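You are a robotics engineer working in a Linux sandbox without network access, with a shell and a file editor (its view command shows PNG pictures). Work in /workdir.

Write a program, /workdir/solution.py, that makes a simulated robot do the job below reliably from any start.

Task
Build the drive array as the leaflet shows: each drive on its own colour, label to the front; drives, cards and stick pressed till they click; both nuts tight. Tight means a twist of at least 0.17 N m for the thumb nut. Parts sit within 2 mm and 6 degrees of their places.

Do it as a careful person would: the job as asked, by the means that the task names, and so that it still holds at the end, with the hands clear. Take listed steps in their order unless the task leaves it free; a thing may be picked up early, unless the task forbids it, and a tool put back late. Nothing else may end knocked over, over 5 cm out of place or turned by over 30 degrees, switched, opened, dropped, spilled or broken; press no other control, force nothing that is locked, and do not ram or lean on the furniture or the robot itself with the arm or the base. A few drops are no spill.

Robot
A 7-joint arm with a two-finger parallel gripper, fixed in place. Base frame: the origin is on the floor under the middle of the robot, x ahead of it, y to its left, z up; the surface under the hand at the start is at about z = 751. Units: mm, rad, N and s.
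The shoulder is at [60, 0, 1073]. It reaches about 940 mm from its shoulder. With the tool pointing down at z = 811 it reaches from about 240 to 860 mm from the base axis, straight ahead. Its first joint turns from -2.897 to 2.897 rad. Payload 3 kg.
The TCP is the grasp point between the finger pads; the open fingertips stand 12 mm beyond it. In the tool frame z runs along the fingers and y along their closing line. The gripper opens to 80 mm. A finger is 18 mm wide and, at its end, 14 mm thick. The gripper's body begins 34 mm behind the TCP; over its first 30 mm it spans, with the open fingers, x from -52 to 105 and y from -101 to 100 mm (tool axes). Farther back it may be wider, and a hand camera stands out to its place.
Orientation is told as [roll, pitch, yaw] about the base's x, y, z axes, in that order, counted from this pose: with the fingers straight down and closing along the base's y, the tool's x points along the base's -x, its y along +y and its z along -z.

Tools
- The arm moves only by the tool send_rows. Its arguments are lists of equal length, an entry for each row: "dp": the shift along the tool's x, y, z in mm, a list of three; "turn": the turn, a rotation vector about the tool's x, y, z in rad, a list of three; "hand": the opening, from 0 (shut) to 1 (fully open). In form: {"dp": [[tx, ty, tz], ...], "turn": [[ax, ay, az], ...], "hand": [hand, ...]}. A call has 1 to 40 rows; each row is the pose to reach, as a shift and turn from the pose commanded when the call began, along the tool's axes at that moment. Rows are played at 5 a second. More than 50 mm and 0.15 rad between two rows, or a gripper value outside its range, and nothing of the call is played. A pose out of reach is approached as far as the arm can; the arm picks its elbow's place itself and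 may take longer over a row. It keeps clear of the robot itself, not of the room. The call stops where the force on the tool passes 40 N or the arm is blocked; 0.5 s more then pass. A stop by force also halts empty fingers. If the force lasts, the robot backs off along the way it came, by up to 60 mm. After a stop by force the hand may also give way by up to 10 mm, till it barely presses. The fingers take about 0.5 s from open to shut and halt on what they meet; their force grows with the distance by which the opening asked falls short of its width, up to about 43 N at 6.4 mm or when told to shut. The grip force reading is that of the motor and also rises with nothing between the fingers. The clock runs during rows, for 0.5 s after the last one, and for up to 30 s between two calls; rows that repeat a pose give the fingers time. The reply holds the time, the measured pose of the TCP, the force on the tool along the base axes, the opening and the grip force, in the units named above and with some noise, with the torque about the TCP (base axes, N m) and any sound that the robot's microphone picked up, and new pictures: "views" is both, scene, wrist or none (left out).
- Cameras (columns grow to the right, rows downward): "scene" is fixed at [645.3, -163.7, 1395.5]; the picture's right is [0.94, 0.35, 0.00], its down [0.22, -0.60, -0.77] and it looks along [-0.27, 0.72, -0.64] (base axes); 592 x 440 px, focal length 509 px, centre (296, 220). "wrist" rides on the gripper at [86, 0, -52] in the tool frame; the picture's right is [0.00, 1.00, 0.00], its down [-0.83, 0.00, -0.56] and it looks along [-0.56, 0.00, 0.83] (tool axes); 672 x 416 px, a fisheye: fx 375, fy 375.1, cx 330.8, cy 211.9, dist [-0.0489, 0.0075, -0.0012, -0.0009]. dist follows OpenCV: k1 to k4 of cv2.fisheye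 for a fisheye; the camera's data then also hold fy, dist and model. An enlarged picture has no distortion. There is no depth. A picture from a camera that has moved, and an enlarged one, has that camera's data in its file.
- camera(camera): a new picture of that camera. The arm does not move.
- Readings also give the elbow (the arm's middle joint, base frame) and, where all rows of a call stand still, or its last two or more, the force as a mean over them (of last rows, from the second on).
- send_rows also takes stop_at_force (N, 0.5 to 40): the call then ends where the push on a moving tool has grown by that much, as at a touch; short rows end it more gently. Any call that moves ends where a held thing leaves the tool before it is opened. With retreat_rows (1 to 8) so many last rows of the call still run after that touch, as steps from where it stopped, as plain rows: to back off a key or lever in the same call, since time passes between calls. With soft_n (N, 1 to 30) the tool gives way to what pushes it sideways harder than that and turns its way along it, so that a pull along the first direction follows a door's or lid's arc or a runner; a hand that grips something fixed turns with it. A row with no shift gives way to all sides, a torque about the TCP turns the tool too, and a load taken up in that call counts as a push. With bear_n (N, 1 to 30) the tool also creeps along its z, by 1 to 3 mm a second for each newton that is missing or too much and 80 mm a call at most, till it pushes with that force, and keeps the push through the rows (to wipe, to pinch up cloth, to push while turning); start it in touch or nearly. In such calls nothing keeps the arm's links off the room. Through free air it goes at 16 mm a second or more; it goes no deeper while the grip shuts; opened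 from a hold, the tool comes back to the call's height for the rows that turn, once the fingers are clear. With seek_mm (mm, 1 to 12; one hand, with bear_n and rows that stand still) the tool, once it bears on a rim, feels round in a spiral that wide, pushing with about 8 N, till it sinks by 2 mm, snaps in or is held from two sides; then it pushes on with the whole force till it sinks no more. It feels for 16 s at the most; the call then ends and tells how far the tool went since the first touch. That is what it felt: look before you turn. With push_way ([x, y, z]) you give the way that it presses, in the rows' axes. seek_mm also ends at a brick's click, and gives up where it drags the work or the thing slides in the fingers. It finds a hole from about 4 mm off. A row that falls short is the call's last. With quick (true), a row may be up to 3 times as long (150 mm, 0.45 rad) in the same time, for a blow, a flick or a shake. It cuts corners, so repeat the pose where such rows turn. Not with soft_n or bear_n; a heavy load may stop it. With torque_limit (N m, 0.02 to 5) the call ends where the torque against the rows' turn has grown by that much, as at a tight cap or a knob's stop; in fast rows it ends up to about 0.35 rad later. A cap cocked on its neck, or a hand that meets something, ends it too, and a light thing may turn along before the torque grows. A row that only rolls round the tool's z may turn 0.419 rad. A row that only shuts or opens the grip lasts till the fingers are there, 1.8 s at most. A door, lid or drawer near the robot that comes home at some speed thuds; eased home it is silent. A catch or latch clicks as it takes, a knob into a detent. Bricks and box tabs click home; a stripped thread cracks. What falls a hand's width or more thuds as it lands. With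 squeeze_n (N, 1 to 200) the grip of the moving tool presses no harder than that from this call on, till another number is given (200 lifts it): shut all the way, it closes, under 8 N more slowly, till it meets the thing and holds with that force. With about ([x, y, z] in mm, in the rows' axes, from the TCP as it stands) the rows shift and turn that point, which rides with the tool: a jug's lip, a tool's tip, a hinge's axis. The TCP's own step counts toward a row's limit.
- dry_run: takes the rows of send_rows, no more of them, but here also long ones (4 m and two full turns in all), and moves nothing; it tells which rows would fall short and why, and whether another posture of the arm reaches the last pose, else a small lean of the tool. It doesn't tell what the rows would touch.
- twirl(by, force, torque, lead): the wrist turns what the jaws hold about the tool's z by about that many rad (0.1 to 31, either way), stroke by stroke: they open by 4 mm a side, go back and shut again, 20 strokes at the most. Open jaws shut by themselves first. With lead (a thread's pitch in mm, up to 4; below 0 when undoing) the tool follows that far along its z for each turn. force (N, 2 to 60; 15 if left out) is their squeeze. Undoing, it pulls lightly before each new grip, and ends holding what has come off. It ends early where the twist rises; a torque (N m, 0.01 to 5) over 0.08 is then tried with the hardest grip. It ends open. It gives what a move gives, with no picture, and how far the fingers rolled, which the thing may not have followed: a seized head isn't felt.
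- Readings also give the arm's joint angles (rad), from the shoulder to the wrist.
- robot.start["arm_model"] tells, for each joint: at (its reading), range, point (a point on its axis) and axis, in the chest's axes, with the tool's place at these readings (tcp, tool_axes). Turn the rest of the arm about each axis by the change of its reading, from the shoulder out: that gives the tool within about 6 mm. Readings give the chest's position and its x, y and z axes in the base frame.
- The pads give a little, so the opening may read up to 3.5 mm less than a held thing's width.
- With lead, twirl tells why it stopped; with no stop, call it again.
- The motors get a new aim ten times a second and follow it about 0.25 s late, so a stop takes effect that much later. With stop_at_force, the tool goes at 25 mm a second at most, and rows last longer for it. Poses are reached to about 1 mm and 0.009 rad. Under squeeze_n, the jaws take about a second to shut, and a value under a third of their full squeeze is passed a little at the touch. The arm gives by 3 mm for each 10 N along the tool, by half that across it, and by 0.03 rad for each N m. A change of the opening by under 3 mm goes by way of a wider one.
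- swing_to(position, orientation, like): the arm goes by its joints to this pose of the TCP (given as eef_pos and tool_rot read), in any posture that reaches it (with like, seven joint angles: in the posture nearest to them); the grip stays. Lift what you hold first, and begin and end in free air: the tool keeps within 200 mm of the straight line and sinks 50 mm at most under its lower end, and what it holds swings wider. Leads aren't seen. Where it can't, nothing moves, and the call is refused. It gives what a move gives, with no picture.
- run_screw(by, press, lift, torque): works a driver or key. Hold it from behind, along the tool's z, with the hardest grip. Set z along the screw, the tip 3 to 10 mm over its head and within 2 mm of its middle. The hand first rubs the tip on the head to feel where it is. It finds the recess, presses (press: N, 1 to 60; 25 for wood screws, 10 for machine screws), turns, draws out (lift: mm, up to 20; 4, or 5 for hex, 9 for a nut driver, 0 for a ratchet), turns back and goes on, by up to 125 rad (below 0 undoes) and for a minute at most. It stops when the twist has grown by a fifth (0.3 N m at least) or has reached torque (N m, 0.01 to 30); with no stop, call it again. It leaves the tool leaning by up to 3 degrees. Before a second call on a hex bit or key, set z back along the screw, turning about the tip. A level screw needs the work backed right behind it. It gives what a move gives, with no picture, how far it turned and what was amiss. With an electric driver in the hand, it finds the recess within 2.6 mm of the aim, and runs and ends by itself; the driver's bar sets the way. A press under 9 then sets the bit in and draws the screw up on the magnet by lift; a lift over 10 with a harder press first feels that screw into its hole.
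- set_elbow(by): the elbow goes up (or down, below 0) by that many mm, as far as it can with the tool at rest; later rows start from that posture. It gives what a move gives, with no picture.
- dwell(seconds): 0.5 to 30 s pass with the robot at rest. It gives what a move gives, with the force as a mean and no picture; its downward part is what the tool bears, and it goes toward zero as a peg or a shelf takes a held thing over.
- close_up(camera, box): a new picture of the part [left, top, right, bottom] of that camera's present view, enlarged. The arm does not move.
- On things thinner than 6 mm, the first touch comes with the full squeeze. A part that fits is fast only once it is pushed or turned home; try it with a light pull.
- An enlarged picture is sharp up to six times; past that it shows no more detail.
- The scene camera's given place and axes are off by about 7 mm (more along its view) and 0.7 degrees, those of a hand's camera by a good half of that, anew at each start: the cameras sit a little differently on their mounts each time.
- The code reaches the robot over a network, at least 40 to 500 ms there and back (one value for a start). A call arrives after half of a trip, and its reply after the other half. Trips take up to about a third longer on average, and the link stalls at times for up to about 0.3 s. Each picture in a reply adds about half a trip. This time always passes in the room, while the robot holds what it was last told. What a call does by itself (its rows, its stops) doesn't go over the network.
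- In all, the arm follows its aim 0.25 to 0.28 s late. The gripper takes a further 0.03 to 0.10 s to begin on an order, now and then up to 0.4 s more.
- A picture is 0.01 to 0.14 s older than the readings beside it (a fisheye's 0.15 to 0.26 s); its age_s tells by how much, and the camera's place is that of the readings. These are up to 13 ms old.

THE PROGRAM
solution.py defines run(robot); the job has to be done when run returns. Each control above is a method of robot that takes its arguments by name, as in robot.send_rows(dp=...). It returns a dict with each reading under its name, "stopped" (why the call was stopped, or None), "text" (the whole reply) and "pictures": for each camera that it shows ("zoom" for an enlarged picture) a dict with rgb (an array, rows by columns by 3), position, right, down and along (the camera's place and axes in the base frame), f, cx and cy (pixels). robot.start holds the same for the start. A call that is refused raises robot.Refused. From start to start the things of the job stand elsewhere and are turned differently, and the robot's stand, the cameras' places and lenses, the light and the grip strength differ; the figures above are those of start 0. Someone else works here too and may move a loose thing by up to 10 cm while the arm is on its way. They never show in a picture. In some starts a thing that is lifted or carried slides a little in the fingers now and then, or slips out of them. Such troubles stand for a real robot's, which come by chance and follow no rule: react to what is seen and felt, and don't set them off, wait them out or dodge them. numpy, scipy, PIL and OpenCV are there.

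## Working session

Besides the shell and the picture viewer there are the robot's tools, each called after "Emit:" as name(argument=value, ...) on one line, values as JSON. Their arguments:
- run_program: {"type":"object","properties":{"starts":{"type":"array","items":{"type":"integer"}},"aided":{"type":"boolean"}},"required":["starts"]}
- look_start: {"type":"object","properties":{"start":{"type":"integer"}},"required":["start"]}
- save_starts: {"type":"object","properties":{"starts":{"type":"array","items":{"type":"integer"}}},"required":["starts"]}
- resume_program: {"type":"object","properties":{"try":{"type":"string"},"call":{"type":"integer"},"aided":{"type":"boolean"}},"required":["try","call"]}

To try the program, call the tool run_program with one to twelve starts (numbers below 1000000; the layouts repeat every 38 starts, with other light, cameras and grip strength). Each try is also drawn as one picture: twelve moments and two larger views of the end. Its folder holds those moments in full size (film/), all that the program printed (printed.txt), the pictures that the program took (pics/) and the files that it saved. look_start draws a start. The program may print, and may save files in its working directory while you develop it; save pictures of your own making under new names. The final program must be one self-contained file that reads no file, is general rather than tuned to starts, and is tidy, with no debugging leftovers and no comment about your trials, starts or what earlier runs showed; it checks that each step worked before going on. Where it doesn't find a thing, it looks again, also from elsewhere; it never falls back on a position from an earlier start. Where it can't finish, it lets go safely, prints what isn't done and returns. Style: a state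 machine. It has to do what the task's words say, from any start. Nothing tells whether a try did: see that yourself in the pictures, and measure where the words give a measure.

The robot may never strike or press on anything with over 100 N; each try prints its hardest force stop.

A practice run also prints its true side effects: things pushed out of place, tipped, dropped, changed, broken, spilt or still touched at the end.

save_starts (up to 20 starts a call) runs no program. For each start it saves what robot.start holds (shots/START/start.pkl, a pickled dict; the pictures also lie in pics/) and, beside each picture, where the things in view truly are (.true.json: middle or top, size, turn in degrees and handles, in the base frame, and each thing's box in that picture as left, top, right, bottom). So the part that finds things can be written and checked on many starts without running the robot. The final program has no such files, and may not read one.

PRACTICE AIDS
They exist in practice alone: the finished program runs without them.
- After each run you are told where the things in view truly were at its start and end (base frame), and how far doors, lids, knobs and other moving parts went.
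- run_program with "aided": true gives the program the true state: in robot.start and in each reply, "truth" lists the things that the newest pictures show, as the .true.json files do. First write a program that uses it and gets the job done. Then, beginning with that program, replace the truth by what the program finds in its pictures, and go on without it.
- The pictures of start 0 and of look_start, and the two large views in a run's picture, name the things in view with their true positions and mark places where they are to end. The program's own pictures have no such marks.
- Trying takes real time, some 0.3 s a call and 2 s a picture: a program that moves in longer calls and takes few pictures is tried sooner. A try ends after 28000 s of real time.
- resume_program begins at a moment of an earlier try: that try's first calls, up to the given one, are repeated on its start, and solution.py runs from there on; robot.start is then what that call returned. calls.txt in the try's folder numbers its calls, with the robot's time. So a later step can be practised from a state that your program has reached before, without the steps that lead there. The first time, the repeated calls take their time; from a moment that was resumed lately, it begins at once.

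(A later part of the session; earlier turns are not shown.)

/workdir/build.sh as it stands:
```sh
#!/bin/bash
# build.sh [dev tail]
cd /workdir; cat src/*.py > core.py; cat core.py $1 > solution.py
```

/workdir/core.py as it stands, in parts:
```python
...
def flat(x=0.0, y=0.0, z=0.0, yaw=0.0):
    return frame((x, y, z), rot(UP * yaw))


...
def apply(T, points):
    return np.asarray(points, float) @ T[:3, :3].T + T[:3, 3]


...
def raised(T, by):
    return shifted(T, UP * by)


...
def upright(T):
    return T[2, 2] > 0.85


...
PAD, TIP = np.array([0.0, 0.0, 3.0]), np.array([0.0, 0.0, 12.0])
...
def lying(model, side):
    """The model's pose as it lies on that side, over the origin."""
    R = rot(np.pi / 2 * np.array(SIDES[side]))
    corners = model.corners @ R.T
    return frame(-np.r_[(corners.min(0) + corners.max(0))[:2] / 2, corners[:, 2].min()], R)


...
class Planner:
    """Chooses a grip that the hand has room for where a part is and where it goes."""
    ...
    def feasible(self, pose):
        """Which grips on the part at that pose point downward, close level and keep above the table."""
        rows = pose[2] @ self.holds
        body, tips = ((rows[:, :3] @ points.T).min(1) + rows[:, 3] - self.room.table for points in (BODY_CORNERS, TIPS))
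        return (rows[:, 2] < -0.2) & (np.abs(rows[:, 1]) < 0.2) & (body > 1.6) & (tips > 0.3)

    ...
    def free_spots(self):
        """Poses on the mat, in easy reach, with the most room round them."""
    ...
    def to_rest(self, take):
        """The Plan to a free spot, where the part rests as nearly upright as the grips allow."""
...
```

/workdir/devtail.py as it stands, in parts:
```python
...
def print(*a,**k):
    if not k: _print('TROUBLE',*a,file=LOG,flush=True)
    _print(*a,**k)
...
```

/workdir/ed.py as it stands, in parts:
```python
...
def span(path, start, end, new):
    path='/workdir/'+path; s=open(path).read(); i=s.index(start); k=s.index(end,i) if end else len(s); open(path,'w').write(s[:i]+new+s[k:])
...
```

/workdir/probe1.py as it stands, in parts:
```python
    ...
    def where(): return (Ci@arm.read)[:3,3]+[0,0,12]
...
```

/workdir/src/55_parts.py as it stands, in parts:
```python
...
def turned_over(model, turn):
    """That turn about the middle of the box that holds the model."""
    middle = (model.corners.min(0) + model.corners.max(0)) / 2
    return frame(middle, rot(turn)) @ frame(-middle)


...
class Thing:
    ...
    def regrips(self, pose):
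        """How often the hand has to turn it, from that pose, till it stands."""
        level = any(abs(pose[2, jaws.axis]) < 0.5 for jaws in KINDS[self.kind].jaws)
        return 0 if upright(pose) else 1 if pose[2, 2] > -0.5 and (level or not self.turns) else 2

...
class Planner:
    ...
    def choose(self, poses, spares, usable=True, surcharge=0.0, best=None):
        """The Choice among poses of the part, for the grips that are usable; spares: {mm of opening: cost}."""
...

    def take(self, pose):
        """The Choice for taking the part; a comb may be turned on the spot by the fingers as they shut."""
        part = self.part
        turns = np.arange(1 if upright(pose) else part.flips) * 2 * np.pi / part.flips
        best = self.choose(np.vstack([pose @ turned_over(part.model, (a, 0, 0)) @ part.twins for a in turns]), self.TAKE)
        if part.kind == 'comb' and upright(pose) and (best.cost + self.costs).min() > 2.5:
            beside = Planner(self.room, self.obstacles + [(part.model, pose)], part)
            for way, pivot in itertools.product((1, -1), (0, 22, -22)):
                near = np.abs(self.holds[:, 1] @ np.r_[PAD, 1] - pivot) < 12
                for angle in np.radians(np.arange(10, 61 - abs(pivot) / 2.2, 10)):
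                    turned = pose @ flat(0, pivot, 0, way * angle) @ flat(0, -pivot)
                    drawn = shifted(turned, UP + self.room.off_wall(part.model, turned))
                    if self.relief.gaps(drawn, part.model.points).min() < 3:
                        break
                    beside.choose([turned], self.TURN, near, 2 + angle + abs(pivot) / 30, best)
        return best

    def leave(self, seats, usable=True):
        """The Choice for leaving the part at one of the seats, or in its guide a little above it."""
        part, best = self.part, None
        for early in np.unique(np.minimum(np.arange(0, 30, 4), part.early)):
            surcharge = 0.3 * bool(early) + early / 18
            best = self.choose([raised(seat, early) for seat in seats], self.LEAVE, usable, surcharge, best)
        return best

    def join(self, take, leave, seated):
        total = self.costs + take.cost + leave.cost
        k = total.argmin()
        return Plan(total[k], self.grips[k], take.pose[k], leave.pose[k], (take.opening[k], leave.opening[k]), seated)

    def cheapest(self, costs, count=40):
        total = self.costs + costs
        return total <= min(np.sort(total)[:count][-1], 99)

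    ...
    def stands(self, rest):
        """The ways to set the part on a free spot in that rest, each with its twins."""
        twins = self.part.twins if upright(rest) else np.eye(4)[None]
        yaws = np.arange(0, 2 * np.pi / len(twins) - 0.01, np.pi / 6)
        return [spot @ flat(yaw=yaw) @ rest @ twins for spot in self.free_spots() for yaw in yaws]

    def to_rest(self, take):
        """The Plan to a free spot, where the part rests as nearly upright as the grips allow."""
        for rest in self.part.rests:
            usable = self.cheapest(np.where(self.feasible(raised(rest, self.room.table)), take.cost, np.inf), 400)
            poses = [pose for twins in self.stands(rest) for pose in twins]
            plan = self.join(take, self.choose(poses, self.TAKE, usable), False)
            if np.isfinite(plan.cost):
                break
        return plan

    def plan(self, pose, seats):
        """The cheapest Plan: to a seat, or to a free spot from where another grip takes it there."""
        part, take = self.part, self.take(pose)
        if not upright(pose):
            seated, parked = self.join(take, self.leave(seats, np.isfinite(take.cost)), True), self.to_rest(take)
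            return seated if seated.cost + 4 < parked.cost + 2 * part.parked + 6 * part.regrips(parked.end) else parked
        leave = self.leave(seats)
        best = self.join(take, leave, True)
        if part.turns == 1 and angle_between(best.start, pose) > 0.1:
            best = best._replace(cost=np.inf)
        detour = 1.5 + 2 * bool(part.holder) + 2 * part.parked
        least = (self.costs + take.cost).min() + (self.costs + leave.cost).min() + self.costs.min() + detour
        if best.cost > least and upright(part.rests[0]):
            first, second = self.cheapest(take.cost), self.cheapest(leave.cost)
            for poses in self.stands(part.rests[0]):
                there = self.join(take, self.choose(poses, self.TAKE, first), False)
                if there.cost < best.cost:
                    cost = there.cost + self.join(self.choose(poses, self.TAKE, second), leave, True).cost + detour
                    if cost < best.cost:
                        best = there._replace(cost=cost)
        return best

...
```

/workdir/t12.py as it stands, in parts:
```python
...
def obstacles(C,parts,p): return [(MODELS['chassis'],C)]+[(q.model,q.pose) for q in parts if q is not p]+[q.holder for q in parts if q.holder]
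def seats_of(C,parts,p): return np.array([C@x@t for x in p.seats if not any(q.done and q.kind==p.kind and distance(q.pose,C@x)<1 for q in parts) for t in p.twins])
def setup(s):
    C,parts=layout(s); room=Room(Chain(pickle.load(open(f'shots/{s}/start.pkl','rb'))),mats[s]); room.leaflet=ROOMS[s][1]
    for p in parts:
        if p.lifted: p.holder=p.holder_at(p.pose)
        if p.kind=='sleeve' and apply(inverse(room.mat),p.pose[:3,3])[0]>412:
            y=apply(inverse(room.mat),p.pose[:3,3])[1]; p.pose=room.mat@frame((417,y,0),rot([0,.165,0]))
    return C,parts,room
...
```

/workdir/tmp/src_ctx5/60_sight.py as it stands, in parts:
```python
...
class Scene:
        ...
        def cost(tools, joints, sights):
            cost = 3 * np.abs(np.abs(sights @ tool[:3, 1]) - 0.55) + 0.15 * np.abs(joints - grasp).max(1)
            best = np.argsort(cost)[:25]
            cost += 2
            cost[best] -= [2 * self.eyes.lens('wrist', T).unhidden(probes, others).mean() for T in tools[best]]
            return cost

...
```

```bash
cd /workdir && cat devtail.py t28.py t12.py sn.py
```

```text
# ---- development wrapper
import pickle, time, os, traceback
np.set_printoptions(precision=2, suppress=True, linewidth=220)
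import sys,types
_M=types.ModuleType('core'); sys.modules['core']=_M
for _c in (Solid,Model,Plan,Grip): _c.__module__='core'; setattr(_M,_c.__name__,_c)
LOG=open('log.txt','w'); T0=time.time()
def log(*a): print(*a,file=LOG,flush=True)
def brief(T): return '%s r%s'%(T[:3,3].round(1),np.degrees(rotvec(T[:3,:3])).round(1))
class Spy:
    def __init__(s,robot,n=0): s.r=robot; s.n=n; s.start=robot.start; s.Refused=robot.Refused; s.job=None; s.pics=0; s.inhand=None
    def __getattr__(s,name):
        def call(**kw):
            try: r=getattr(s.r,name)(**kw)
            except s.Refused as e: log('    REFUSED',name,str(e)[:200]); s.n+=1; raise
            s.n+=1
            if 'truth' in r and s.job: watch(s,r)
            if 'eef_pos' not in r: s.pics+=1; return r
            extra=[l for l in r['text'].split('\n') if l.split(':')[0] not in ('t','eef_pos','tool_rot','contact_force','wrist_torque','opening','grip_force','joint angles','elbow','chest position','chest axes','mean force','mean torque') and not l.startswith('joints allow')]
            extra=['STOP' if l.startswith('stopped in row') and 'as much as was asked' in l else l for l in extra]
            opts={k:(np.round(v,2).tolist()) for k,v in kw.items() if k not in('dp','turn','hand','like','orientation','position')}
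            j=s.job; rel=''
            T=j and shifted(frame(r['eef_pos'],Rotation.from_euler('xyz',r['tool_rot']).as_matrix()@TOOL_DOWN),j.arm.bias)
            if j and j.held is not None and j.state in('insert','park'): rel='rel '+brief(inverse(j.goal)@T@j.held)
            elif j and j.state in('press','tighten'): rel='tcp '+str(apply(inverse(j.goal),T[:3,3]).round(1))+(' left %.1f'%(T[2,3]-j.target[2,3]) if j.state=='press' else ' q%s'%np.round(r['joint angles'],1) if name=='twirl' else '')
            extra=[l for l in extra if not l.startswith('stops so far')]
            if extra or rel or (j and j.state=='pick' and kw.get('dp') and not np.any(kw['dp'])):
                log('    #%d %s'%(s.n,name[:5]),len(kw.get('dp',())),opts or '','t%.0f'%r['t'],'F',r.get('mean force',r['contact_force']),'Q',r.get('mean torque',r['wrist_torque']),'o',r['opening'],rel,' | '.join(extra)[:400])
            return r
        return call
SEEN=[]; KEY={'card':'controller'}
def watch(s,r):
    j=s.job; things=r['truth']; things=things.get('things',things) if isinstance(things,dict) else things
    tool=frame(r['eef_pos'],Rotation.from_euler('xyz',r['tool_rot']).as_matrix()@TOOL_DOWN) if 'eef_pos' in r else j.arm.read
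    for t in things:
        c=np.array(t['centre']); rel=apply(inverse(tool),c)
        if j.held is not None and KEY.get(j.part.kind,j.part.kind) in t['name'] and (j.part.kind!='drive' or j.part.colours[1] in t['name']) and np.linalg.norm(rel-apply(j.held,j.part.model.middle))<35:
            d=apply(inverse(tool@j.held),c)-j.part.model.middle; v=np.r_[d,t.get('tilt',0),np.degrees(wrapped(np.radians(t['yaw'])-yaw_of(tool@j.held),np.pi))]
            if getattr(s,'inhand',None) is None or s.inhand[0] is not j.held or np.abs(v-s.inhand[1]).max()>1.9: log('    HELD #%d'%s.n,j.state,t['name'],v.round(1)); s.inhand=(j.held,v)
            SEEN.append((t['name'],c,t['yaw'],t.get('tilt',0))); del SEEN[:-400]
        elif not any(n==t['name'] and np.linalg.norm(c-p)<2.5 and abs(wrapped(y-t['yaw'],360))<4 and abs(k-t.get('tilt',0))<4 for n,p,y,k in SEEN+FIRST):
            if any(n==t['name'] for n,*_ in FIRST) and s.n>32: log('    TRUTH #%d'%s.n,j.state,t['name'],c,t['yaw'],t.get('tilt'))
            FIRST.append((t['name'],c,t['yaw'],t.get('tilt',0)))
FIRST=[]
def packed(p): return dict({a:b for a,b in vars(p).items() if a not in('tone','rgb','past_robot')},jpg=cv2.imencode('.jpg',p.rgb,[1,95])[1])
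def unpacked(v):
    p=Picture.__new__(Picture); vars(p).update(v); p.rgb=cv2.imdecode(v['jpg'],1); return p
FITS=[]
def keep(tag,model,pictures,pose,f,more=''):
    name=next((n for n,m in MODELS.items() if m is model),'?')
    log('    fit',len(FITS),tag,name,'q%.2f'%f.quality,[len(e.points) for e in f.edges],'d',brief(inverse(pose)@f.pose),more,'s%.2f'%f.spread[:2].max())
    FITS.append(0); pickle.dump((name,[packed(p) for p in pictures],pose,f.pose),open('fit%03d.pkl'%(len(FITS)-1),'wb'))
_fit=fit; LAST=[]
def fit(pictures,model,pose,*a,**k):
    f=_fit(pictures,model,pose,*a,**k); LAST[:]=[pictures]
    if len(pictures)<=2 and model is MODELS['chassis'] and JOB and JOB[0].state!='orient': keep('',model,pictures,pose,f)
    return f
JOB=[]
_loose,_held,_seated=Scene.fit_loose,Scene.fit_held,Scene.fit_seated
def loose(s,part,pictures,pose,reach):
    f=_loose(s,part,pictures,pose,reach)
    if len(pictures)<=2: keep('loose',part.model,pictures,pose,f)
    return f
def held_(s,part,held):
    fits,tool=_held(s,part,held); b=max(fits,key=lambda f:f.quality)
    keep('held',part.model,LAST[0],tool@held,b,'nom q%.2f %s'%(fits[0].quality,(inverse(tool@held)@fits[0].pose)[:3,3].round(1))); return fits,tool
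def seated(s,part,seat,heights):
    fits=_seated(s,part,seat,heights); b=max(fits,key=lambda f:f.quality)
    keep('seated',part.model,LAST[0],seat,b,' '.join('%d'%(100*f.quality) for f in fits[:8])); return fits
Scene.fit_loose,Scene.fit_held,Scene.fit_seated=loose,held_,seated
def snapshot(job,spy):
    sc=job.scene; d=dict(n=spy.n,arm={k:v for k,v in vars(job.arm).items() if k not in('robot','chain')},
        job={k:v for k,v in vars(job).items() if k not in('robot','arm','scene','part')},mat=sc.room.mat,leaflet=sc.room.leaflet,part=sc.parts.index(job.part) if job.part else None,
        scene={k:v for k,v in vars(sc).items() if k not in('arm','eyes','parts','room','pictures')},eyes=dict(mounts=sc.eyes.mounts,casts=sc.eyes.casts),
        parts=[{k:v for k,v in vars(p).items() if k not in('model',)} for p in sc.parts])
    if not os.path.exists('snap0.pkl'): pickle.dump(dict(start=spy.start,pics=[packed(p) for p in sc.pictures]),open('snap0.pkl','wb'))
    pickle.dump(d,open('snap%d.pkl'%spy.n,'wb'))
def restore(robot,folder,n):
    z=pickle.load(open(folder+'/snap0.pkl','rb')); d=pickle.load(open(folder+'/snap%d.pkl'%n,'rb'))
    spy=Spy(robot,n); spy.start=z['start']; job=Job(spy); vars(job.arm).update(d['arm']); vars(job).update(d['job']); sc=job.scene; vars(sc).update(d['scene']); vars(sc.eyes).update(d['eyes'])
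    sc.room=Room(job.arm.chain,d['mat']); sc.room.leaflet=d['leaflet']; sc.pictures=[unpacked(v) for v in z['pics']]; order=[]
    for v in d['parts']:
        p=next(p for p in sc.parts if p.name==v['name']); vars(p).update({k:x for k,x in v.items() if k not in('entry','click','seats','weight','early')}); order.append(p)
    if d['part'] is not None: job.part=order[d['part']]
    return spy,job
RESUME=None; ONLY=None; HOOK=None; Job.PATIENCE=4
_print=print
def print(*a,**k):
    if not k: _print('TROUBLE',*a,file=LOG,flush=True)
    _print(*a,**k)
def run(robot):
    if RESUME: spy,job=restore(robot,*RESUME)
    else: spy=Spy(robot); job=Job(spy)
    spy.job=job; last=None; JOB[:]=[job]; skipped=0
    if HOOK and HOOK(job): return
    while job.state!='end':
        st=job.state
        if job.scene.room and st in('choose','locate','insert','tighten','examine','pick','check','press','search','lost','finish'): snapshot(job,spy)
        if st=='choose':
            if last in('survey','search'):
                if last=='survey': log('mount',job.scene.eyes.mounts,'chassis',brief(job.scene.chassis),'mat',brief(job.scene.room.mat))
                for p in job.scene.parts:
                    if not p.done: log('   at',p.name,None if p.pose is None else brief(p.pose),round(p.facing,2) or '')
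            if ONLY: job.scene.parts.sort(key=lambda p:not any(k in p.name for k in ONLY))
            if ONLY and all(p.done for p in job.scene.parts if any(k in p.name for k in ONLY)): break
        log('#%d pic%d %s %s (%.0fs)'%(spy.n,spy.pics,st,job.part.name if job.part and st=='locate' else '',time.time()-T0))
        try: job.step()
        except Exception: log(traceback.format_exc()); _print('CRASH',traceback.format_exc()[-400:]); break
        if st=='locate' and job.state=='pick':
            p=job.plan; h=p.grip.hold
            log('    plan %.1f w%.0f lean%.0f pad'%(p.cost,p.grip.width,np.degrees(lean_of(h))),apply(h,PAD).round(1),np.round(p.openings,1),p.seated,'z%.0f'%(p.end[2,3]-752),'turn%.0f'%np.degrees(angle_between(p.start,job.part.pose)) if job.part.turns==1 else '',round(job.part.facing,2) or '')
        if st=='give_up' and job.part and skipped<2:
            skipped+=1; job.part.done=True; job.part.seat=job.part.seats[0] if job.part.seat is None else job.part.seat; job.held=None; job.arm.holding=False; job.state='choose'; job.setbacks=0
        last=st
    _print('done',sum(p.done for p in job.scene.parts)-skipped,'real %.0fs'%(time.time()-T0))
from t12 import *
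np.set_printoptions(precision=1,suppress=True)
rng=np.random.default_rng(int(sys.argv[1])); kinds=sys.argv[2].split(',')
def side(T): k=np.abs(T[2,:3]).argmax(); return ('XYU' if T[2,k]>0 else 'xyz')[k]
for kind in kinds:
    t0=time.time(); g=grips_all_round(kind); print(kind,len(g),'%.1fs'%(time.time()-t0))
    for sd in KINDS[kind].sides+('z' if kind in('comb','battery') else ''):
      for rep in range(3):
        s=int(rng.integers(38)); C,parts,room=setup(s); P=[p for p in parts if p.kind==kind]
        if not P: continue
        p=P[0]
        for q in parts:
            if q.step<p.step: q.pose=seats_of(C,parts,q)[0]; q.done=True
        rel=Relief(room.mat,obstacles(C,parts,p))
        while True:
            T=flat(*(p.pose[:2,3]+rng.normal(0,60,2)),752,rng.uniform(0,6.3))@lying(p.model,sd); m=apply(inverse(room.mat),apply(T,p.model.corners))
            if rel.gaps(raised(T,1),skin(p.model.solids,5)).min()>3 and (np.abs(m[:,:2])<MAT/2).all(): break
        p.pose=T; out=[]
        for k in range(5):
            t0=time.time(); r=Planner(room,obstacles(C,parts,p),p).plan(p.pose,seats_of(C,parts,p))
            if np.isinf(r.cost): out.append('NONE'); break
            a,b=r.start@r.grip.hold,r.end@r.grip.hold
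            out.append('%s>%s %.1f(g%.1f) w%d %d/%d %.0fs'%(side(p.pose),'SEAT' if r.seated else side(r.end),r.cost,r.grip.cost,r.grip.width,np.degrees(np.arccos(-a[2,2]))*np.sign(a[2,0]),np.degrees(np.arccos(-b[2,2]))*np.sign(b[2,0]),time.time()-t0))
            if r.seated or upright(r.end): break
            p.pose=r.end; p.parked+=1
        print('  ',s,'r%d'%np.linalg.norm(T[:2,3]-[60,0]),' | '.join(out),flush=True)
from t10 import *
import sys
ROOMS=pickle.load(open('tmp/rooms.pkl','rb')); mats={s:v[0] for s,v in ROOMS.items()}
KEY={'battery':'battery','memory':'memory','card':'controller','filter':'filter','stick':'stick','fan':'fan','comb':'comb','sleeve':'sleeve','plate':'plate','nut':'nut'}
def layout(s):
    T=truth_all(s); parts=leaflet_parts(); used=[]
    for p in parts:
        key=KEY.get(p.kind) or p.colours[1]+' array'
        c=[t for t in T if key in t['name'] and not any(t is u for u in used)]
        if not c: continue
        t=c[0]; used.append(t)
        p.pose=flat(*t['centre'][:2],752+p.lifted,np.radians(t['yaw']))@{'comb':flat(2.3,0,0,np.pi),'card':flat(4)}.get(p.kind,np.eye(4))
    t=[t for t in T if 'chassis' in t['name']][0]
    return flat(*t['centre'][:2],752,np.radians(t['yaw'])),[p for p in parts if p.pose is not None]
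def obstacles(C,parts,p): return [(MODELS['chassis'],C)]+[(q.model,q.pose) for q in parts if q is not p]+[q.holder for q in parts if q.holder]
def seats_of(C,parts,p): return np.array([C@x@t for x in p.seats if not any(q.done and q.kind==p.kind and distance(q.pose,C@x)<1 for q in parts) for t in p.twins])
def setup(s):
    C,parts=layout(s); room=Room(Chain(pickle.load(open(f'shots/{s}/start.pkl','rb'))),mats[s]); room.leaflet=ROOMS[s][1]
    for p in parts:
        if p.lifted: p.holder=p.holder_at(p.pose)
        if p.kind=='sleeve' and apply(inverse(room.mat),p.pose[:3,3])[0]>412:
            y=apply(inverse(room.mat),p.pose[:3,3])[1]; p.pose=room.mat@frame((417,y,0),rot([0,.165,0]))
    return C,parts,room
def tell(p,r,pose=None):
    h=r.grip.hold; e=r.end[2,3]-752-p.seats[0][2,3] if r.seated else 0; a=np.degrees(angle_between(pose,r.start)) if pose is not None and p.turns==1 else 0
    return '%s %.1f w%d l%d o%d z%d'%(p.kind[:4],r.cost,r.grip.width,round(np.degrees(lean_of(h))),np.linalg.norm(apply(h,PAD)[:2]),p.model.height-apply(h,PAD)[2])+(' E%d'%round(e) if e>1 else '')+(' T%d'%round(a) if a>1 else '')
def do(C,parts,room,p):
    pl=Planner(room,obstacles(C,parts,p),p); seats=seats_of(C,parts,p)
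    r=pl.plan(p.pose,seats); txt=''; cost=r.cost; pose=p.pose
    if np.isfinite(r.cost) and not r.seated:
        txt='VIA '+tell(p,r,pose)+' > '; pose=r.end; r=pl.plan(r.end,seats)
    if not np.isfinite(r.cost):
        txt=p.kind.upper()+(' NONE-pick' if np.isinf(pl.take(p.pose).cost.min()) else '')+(' NONE-place' if np.isinf(pl.leave(seats).cost.min()) else '')+' r=%d'%np.linalg.norm(p.pose[:2,3]-[60,0]); p.pose=seats[0]
    else: txt+=tell(p,r,pose); p.pose=min(seats,key=lambda T:distance(T,r.end)+angle_between(T,r.end))
    p.done=True
    return cost,txt
if __name__=='__main__':
  for s in map(int,sys.argv[1:]):
    C,parts,room=setup(s); out=[]; t0=time.time()
    for step in sorted({p.step for p in parts}):
        L=[p for p in parts if p.step==step]; keep=[p.pose for p in L]; res=[]
        for order in itertools.permutations(L):
            for p,T in zip(L,keep): p.pose,p.done=T,False
            r=[do(C,parts,room,p) for p in order]; res.append((sum(min(c,99) for c,_ in r),r,[p.pose for p in L]))
            if res[-1][0]<(1 if step==2 else 12): break
        _,r,poses=min(res,key=lambda v:v[0])
        for p,T in zip(L,poses): p.pose=T
        out+=[t for c,t in r if c>3.6 or len(sys.argv)<4]
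    print(s,'%.0fs'%(time.time()-t0),' | '.join(out),flush=True)
from showfit import *
import glob,re
np.set_printoptions(precision=2,suppress=True,linewidth=200)
def unpacked(v):
    p=Picture.__new__(Picture); vars(p).update(v); p.rgb=cv2.imdecode(v['jpg'],1); return p
def snaps(run): return sorted(int(re.findall(r'snap(\d+)',f)[0]) for f in glob.glob('runs/%s/snap*.pkl'%run))[1:]
def snap(run,n=None):
    z=pickle.load(open('runs/%s/snap0.pkl'%run,'rb')); d=pickle.load(open('runs/%s/snap%d.pkl'%(run,n or snaps(run)[0]),'rb'))
    d['pics']=[unpacked(v) for v in z['pics']]; d['start']=z['start']
    d['scenepic']=Picture(z['start']['pictures']['scene'],np.eye(4),d['eyes']['mounts']['scene'],[])
    return d
def sheet(ims,w=3):
    while len(ims)%w: ims.append(ims[0]*0)
    Image.fromarray(np.vstack([np.hstack(ims[i:i+w]) for i in range(0,len(ims),w)])).save('tmp/v.png')
class FakeRobot:
    def __init__(s,start): s.start=start
def job_at(run,n):
    d=snap(run,n); job=Job(FakeRobot(d['start'])); vars(job.arm).update(d['arm']); vars(job).update(d['job']); sc=job.scene; vars(sc).update(d['scene']); vars(sc.eyes).update(d['eyes'])
    sc.room=Room(job.arm.chain,d['mat']); sc.room.leaflet=d['leaflet']; sc.pictures=d['pics']; order=[]
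    for v in d['parts']:
        p=next(p for p in sc.parts if p.name==v['name']); vars(p).update({k:x for k,x in v.items() if k not in('entry','click','seats','weight','early')}); order.append(p)
    if d['part'] is not None: job.part=order[d['part']]
    return job
def brief(T): return '%s r%s'%(T[:3,3].round(1),np.degrees(rotvec(T[:3,:3])).round(1))
```

```bash
cd /workdir && ./build.sh && cat > t29.py <<'E'
from t12 import *
np.set_printoptions(precision=2,suppress=True,linewidth=200)
kind,sd=sys.argv[1:3]
C,parts,room=setup(5); p=[p for p in parts if p.kind==kind][0]
for q in parts:
    if q.step<p.step: q.pose=seats_of(C,parts,q)[0]; q.done=True
p.pose=raised(lying(p.model,sd),752)
pl=Planner(room,obstacles(C,parts,p),p); spot=pl.free_spots()[0]
for yaw in range(0,360,45):
    pose=spot@flat(yaw=np.radians(yaw))@lying(p.model,sd)
    take=pl.take(pose); f0=pl.feasible(pose); f1=pl.feasible(raised(p.rests[0],752))
    both=np.isfinite(take.cost)&f1
    r=pl.to_rest(take)
    print(yaw,len(pl.grips),f0.sum(),f1.sum(),(f0&f1).sum(),np.isfinite(take.cost).sum(),both.sum(),'%.1f'%r.cost,r.end[2,:3])
    if yaw==0:
        for k in np.flatnonzero(f0&f1)[:12]: print('   ',pl.widths[k],pl.holds[k][:3,2],apply(pl.holds[k],PAD),pl.costs[k].round(2),take.cost[k].round(2))
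E
python3 t29.py battery y
```

```text
0 10308 1482 1678 38 1454 0 0.5 [ 0. -1.  0.]
    17.8 [ 0.    0.5  -0.87] [ 0.   -8.15 36.  ] 0.7 inf
    17.8 [ 0.    0.5  -0.87] [ 0.   -8.15 13.5 ] 0.58 inf
    17.8 [ 0.    0.5  -0.87] [ 0.   -8.15 13.29] 0.59 inf
    17.8 [ 0.    0.5  -0.87] [ 0.   -8.15 28.71] 0.59 inf
    17.8 [ 0.    0.5  -0.87] [ 0.   -8.15 21.  ] 0.56 inf
    17.8 [ 0.    0.5  -0.87] [ 0.   -8.15 28.5 ] 0.58 inf
    17.8 [ 0.    0.61 -0.79] [ 0.    2.72 36.  ] 0.62 inf
    17.8 [ 0.    0.61 -0.79] [ 0.    2.72 28.38] 0.51 inf
    17.8 [ 0.    0.61 -0.79] [ 0.    2.72 28.5 ] 0.51 inf
    17.8 [ 0.    0.61 -0.79] [ 0.   -8.15 36.  ] 0.7 inf
    17.8 [ 0.    0.61 -0.79] [ 0.   -8.15 28.38] 0.58 inf
    17.8 [ 0.    0.61 -0.79] [ 0.   -8.15 28.5 ] 0.58 inf
45 10308 1482 1678 38 1968 0 0.5 [ 0. -1.  0.]
90 10308 1482 1678 38 1350 0 0.5 [ 0. -1.  0.]
135 10308 1482 1678 38 2078 76 1.2 [0. 0. 1.]
180 10308 1482 1678 38 1454 76 0.7 [0. 0. 1.]
225 10308 1482 1678 38 1968 40 0.7 [0. 0. 1.]
270 10308 1482 1678 38 1350 0 0.5 [ 0. -1.  0.]
315 10308 1482 1678 38 2078 0 0.5 [ 0. -1.  0.]
```

```bash
cd /workdir && cat > tmp/e1.py <<'E'
from ed import *
span(P,'    def take(self, pose):','        if part.kind == \'comb\' and upright','''    def take(self, pose, usable=True):
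        """The Choice for taking the part; a comb may be turned on the spot by the fingers as they shut."""
        part = self.part
        turns = np.arange(1 if upright(pose) else part.flips) * 2 * np.pi / part.flips
        poses = np.vstack([pose @ turned_over(part.model, (a, 0, 0)) @ part.twins for a in turns])
        best = self.choose(poses, self.TAKE, usable)
''')
span(P,'    def to_rest(self, take):','        leave = self.leave(seats)\n','''    def to_rest(self, take):
        """The Plan to a free spot: upright if the grips allow, else such that the next grip can turn it further."""
        part, best = self.part, self.join(take, take._replace(cost=np.inf), False)
        for rest in part.rests:
            further = np.any([self.feasible(raised(T, self.room.table + 1)) for T in part.rests + part.seats
                              if part.regrips(T) < part.regrips(rest)], axis=0)
            usable = self.cheapest(np.where(self.feasible(raised(rest, self.room.table)), take.cost, np.inf), 200)
            for poses in self.stands(rest) if usable.any() and best.cost > 4 * part.regrips(rest) else ():
                plan = self.join(take, self.choose(poses, self.TAKE, usable), False)
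                cost = plan.cost + 4 * part.regrips(rest)
                if cost < best.cost and not upright(rest):
                    cost += min((self.costs + self.take(plan.end, further).cost).min(), 50)
                if cost < best.cost:
                    best = plan._replace(cost=cost)
        return best

    def plan(self, pose, seats):
        """The cheapest Plan: to a seat, or to a free spot from where another grip takes it there."""
        part, take = self.part, self.take(pose)
        if not upright(pose):
            seated, parked = self.join(take, self.leave(seats, np.isfinite(take.cost)), True), self.to_rest(take)
            if seated.cost + 4 < parked.cost + 2 * part.parked or parked.cost > 50:
                return seated
            return parked
''')
E
python3 tmp/e1.py && sed -n '/def to_rest/,/^    def onward/p' src/55_parts.py | head -50; cat ed.py
```

```text
    def to_rest(self, take):
        """The Plan to a free spot: upright if the grips allow, else such that the next grip can turn it further."""
        part, best = self.part, self.join(take, take._replace(cost=np.inf), False)
        for rest in part.rests:
            further = np.any([self.feasible(raised(T, self.room.table + 1)) for T in part.rests + part.seats
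                              if part.regrips(T) < part.regrips(rest)], axis=0)
            usable = self.cheapest(np.where(self.feasible(raised(rest, self.room.table)), take.cost, np.inf), 200)
            for poses in self.stands(rest) if usable.any() and best.cost > 4 * part.regrips(rest) else ():
                plan = self.join(take, self.choose(poses, self.TAKE, usable), False)
                cost = plan.cost + 4 * part.regrips(rest)
                if cost < best.cost and not upright(rest):
                    cost += min((self.costs + self.take(plan.end, further).cost).min(), 50)
                if cost < best.cost:
                    best = plan._replace(cost=cost)
        return best

    def plan(self, pose, seats):
        """The cheapest Plan: to a seat, or to a free spot from where another grip takes it there."""
        part, take = self.part, self.take(pose)
        if not upright(pose):
            seated, parked = self.join(take, self.leave(seats, np.isfinite(take.cost)), True), self.to_rest(take)
            if seated.cost + 4 < parked.cost + 2 * part.parked or parked.cost > 50:
                return seated
            return parked
        leave = self.leave(seats)
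        best = self.join(take, leave, True)
        if part.turns == 1 and angle_between(best.start, pose) > 0.1:
            best = best._replace(cost=np.inf)
        detour = 1.5 + 2 * bool(part.holder) + 2 * part.parked
        least = (self.costs + take.cost).min() + (self.costs + leave.cost).min() + self.costs.min() + detour
        if best.cost > least and upright(part.rests[0]):
            first, second = self.cheapest(take.cost), self.cheapest(leave.cost)
            for poses in self.stands(part.rests[0]):
                there = self.join(take, self.choose(poses, self.TAKE, first), False)
                if there.cost < best.cost:
                    cost = there.cost + self.join(self.choose(poses, self.TAKE, second), leave, True).cost + detour
                    if cost < best.cost:
                        best = there._replace(cost=cost)
        return best

    def onward(self, seats):
def sub(path, old, new, count=1):
    path='/workdir/'+path; s=open(path).read(); assert old in s, (path, old); open(path,'w').write(s.replace(old,new,count))
def span(path, start, end, new):
    path='/workdir/'+path; s=open(path).read(); i=s.index(start); k=s.index(end,i) if end else len(s); open(path,'w').write(s[:i]+new+s[k:])
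J,A,S,P,R,V,M,F='src/70_job.py','src/40_arm.py','src/60_sight.py','src/55_parts.py','src/50_room.py','src/30_vision.py','src/20_models.py','src/35_finder.py'
```

```bash
cd /workdir && ./build.sh && (timeout 500 python3 t28.py 1 battery,stick,nut > tmp/a.txt 2>&1 & timeout 500 python3 t28.py 2 comb,sleeve,fan,filter > tmp/b.txt 2>&1; wait; cut -c1-170 tmp/a.txt tmp/b.txt)
```

```text
battery 10308 5.3s
   17 r382 y>y 5.0(g0.5) w42 22/22 6s | y>SEAT 1.6(g0.5) w17 45/-44 8s
   19 r424 y>y 5.3(g0.6) w42 -15/-14 6s | y>U 0.9(g0.6) w17 -30/59 3s
   37 r338 y>y 5.0(g0.5) w42 22/22 6s | y>U 1.4(g0.7) w17 -22/67 2s
   5 r349 x>U 1.2(g0.8) w33 -22/67 1s
   11 r404 x>U 1.1(g0.8) w33 -22/67 1s
   20 r412 x>x 5.4(g0.5) w42 15/14 3s | x>U 1.6(g0.8) w33 -29/60 2s
   17 r427 z>y 7.3(g0.7) w17 -29/59 2s | y>U 1.2(g0.6) w17 -22/67 2s
   29 r418 z>y 6.7(g0.6) w17 67/-22 4s | y>y 5.6(g0.5) w17 22/22 7s | y>U 1.0(g0.6) w17 -30/59 3s
   17 r373 z>y 6.6(g0.7) w17 60/-29 5s | y>U 2.2(g0.7) w17 -22/67 2s
stick 4858 8.8s
   24 r546 y>y 6.8(g1.2) w18 7/7 3s | y>U 2.4(g1.7) w18 -14/75 1s
   31 r577 y>U 2.9(g2.0) w18 -22/67 1s
   24 r572 y>y 7.1(g1.2) w18 -7/-7 3s | y>U 2.4(g1.7) w18 -14/75 1s
   13 r494 NONE
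   33 r694 x>U 1.9(g0.6) w8 -14/75 2s
   17 r520 x>U 3.1(g0.6) w8 -14/75 1s
nut 752 4.1s
   31 r403 y>y 7.9(g1.8) w24 14/14 3s | y>SEAT 2.2(g1.8) w24 -22/67 3s
   10 r413 y>y 8.0(g1.8) w24 14/14 2s | y>SEAT 2.0(g1.8) w24 -14/75 3s
   5 r322 y>y 8.7(g1.8) w24 22/22 3s | y>SEAT 2.3(g1.8) w24 22/-67 2s
   3 r721 z>y 10.9(g2.1) w13 60/-29 6s | y>SEAT 2.7(g1.8) w24 -14/75 2s
   36 r427 z>y 10.1(g2.1) w13 60/-29 5s | y>SEAT 2.2(g2.0) w24 30/-59 3s
   3 r739 z>y 11.0(g2.1) w13 60/-29 7s | y>SEAT 2.7(g1.8) w24 -14/75 4s
comb 8656 9.2s
   31 r545 y>y 5.3(g0.7) w20 0/0 10s | y>U 0.6(g0.6) w20 67/-22 7s
   9 r628 y>y 5.5(g0.9) w20 7/7 7s | y>U 0.6(g0.6) w20 75/-14 5s
   33 r859 y>y 6.9(g1.3) w60 30/29 5s | y>U 0.6(g0.6) w20 67/-22 5s
   2 r776 Y>Y 5.5(g0.7) w60 -14/-14 9s | Y>U 0.8(g0.6) w20 67/-22 6s
   35 r772 Y>Y 5.6(g0.8) w20 15/15 8s | Y>U 1.0(g0.9) w20 -22/67 4s
   16 r786 Y>U 0.9(g0.9) w20 -22/67 3s
   37 r840 NONE
   12 r662 x>y 5.7(g0.5) w60 -15/75 2s | y>U 0.8(g0.6) w20 67/-22 6s
   29 r679 x>y 6.5(g1.3) w60 -14/75 3s | y>U 0.7(g0.7) w20 67/-22 5s
   22 r703 X>y 6.3(g0.7) w60 -22/67 2s | y>U 0.7(g0.7) w20 67/-22 3s
   2 r697 X>Y 5.6(g0.5) w60 -14/75 4s | Y>U 0.8(g0.6) w20 67/-22 4s
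   15 r706 X>Y 6.2(g0.5) w60 -14/75 2s | Y>U 0.6(g0.6) w20 67/-22 4s
   24 r829 NONE
   23 r749 NONE
   28 r735 z>Y 6.3(g0.6) w20 -14/75 2s | Y>U 1.0(g0.7) w20 67/-22 4s
sleeve 4528 2.4s
   0 r719 NONE
   32 r345 y>y 6.6(g0.8) w57 -7/-22 8s | y>U 1.5(g1.5) w15 45/-44 4s
   12 r570 y>SEAT 1.8(g1.4) w15 22/-67 8s
fan 12024 6.4s
   30 r495 x>U 0.6(g0.6) w59 -22/67 4s
   10 r330 x>U 0.8(g0.7) w59 -22/67 3s
   20 r328 x>x 5.0(g0.4) w59 14/14 7s | x>U 0.6(g0.6) w59 -22/67 3s
filter 8256 6.4s
   25 r514 x>U 1.4(g1.2) w59 -14/75 2s
   10 r645 x>U 1.5(g1.4) w59 -14/75 2s
   29 r529 x>U 2.5(g1.6) w59 -22/67 1s
```

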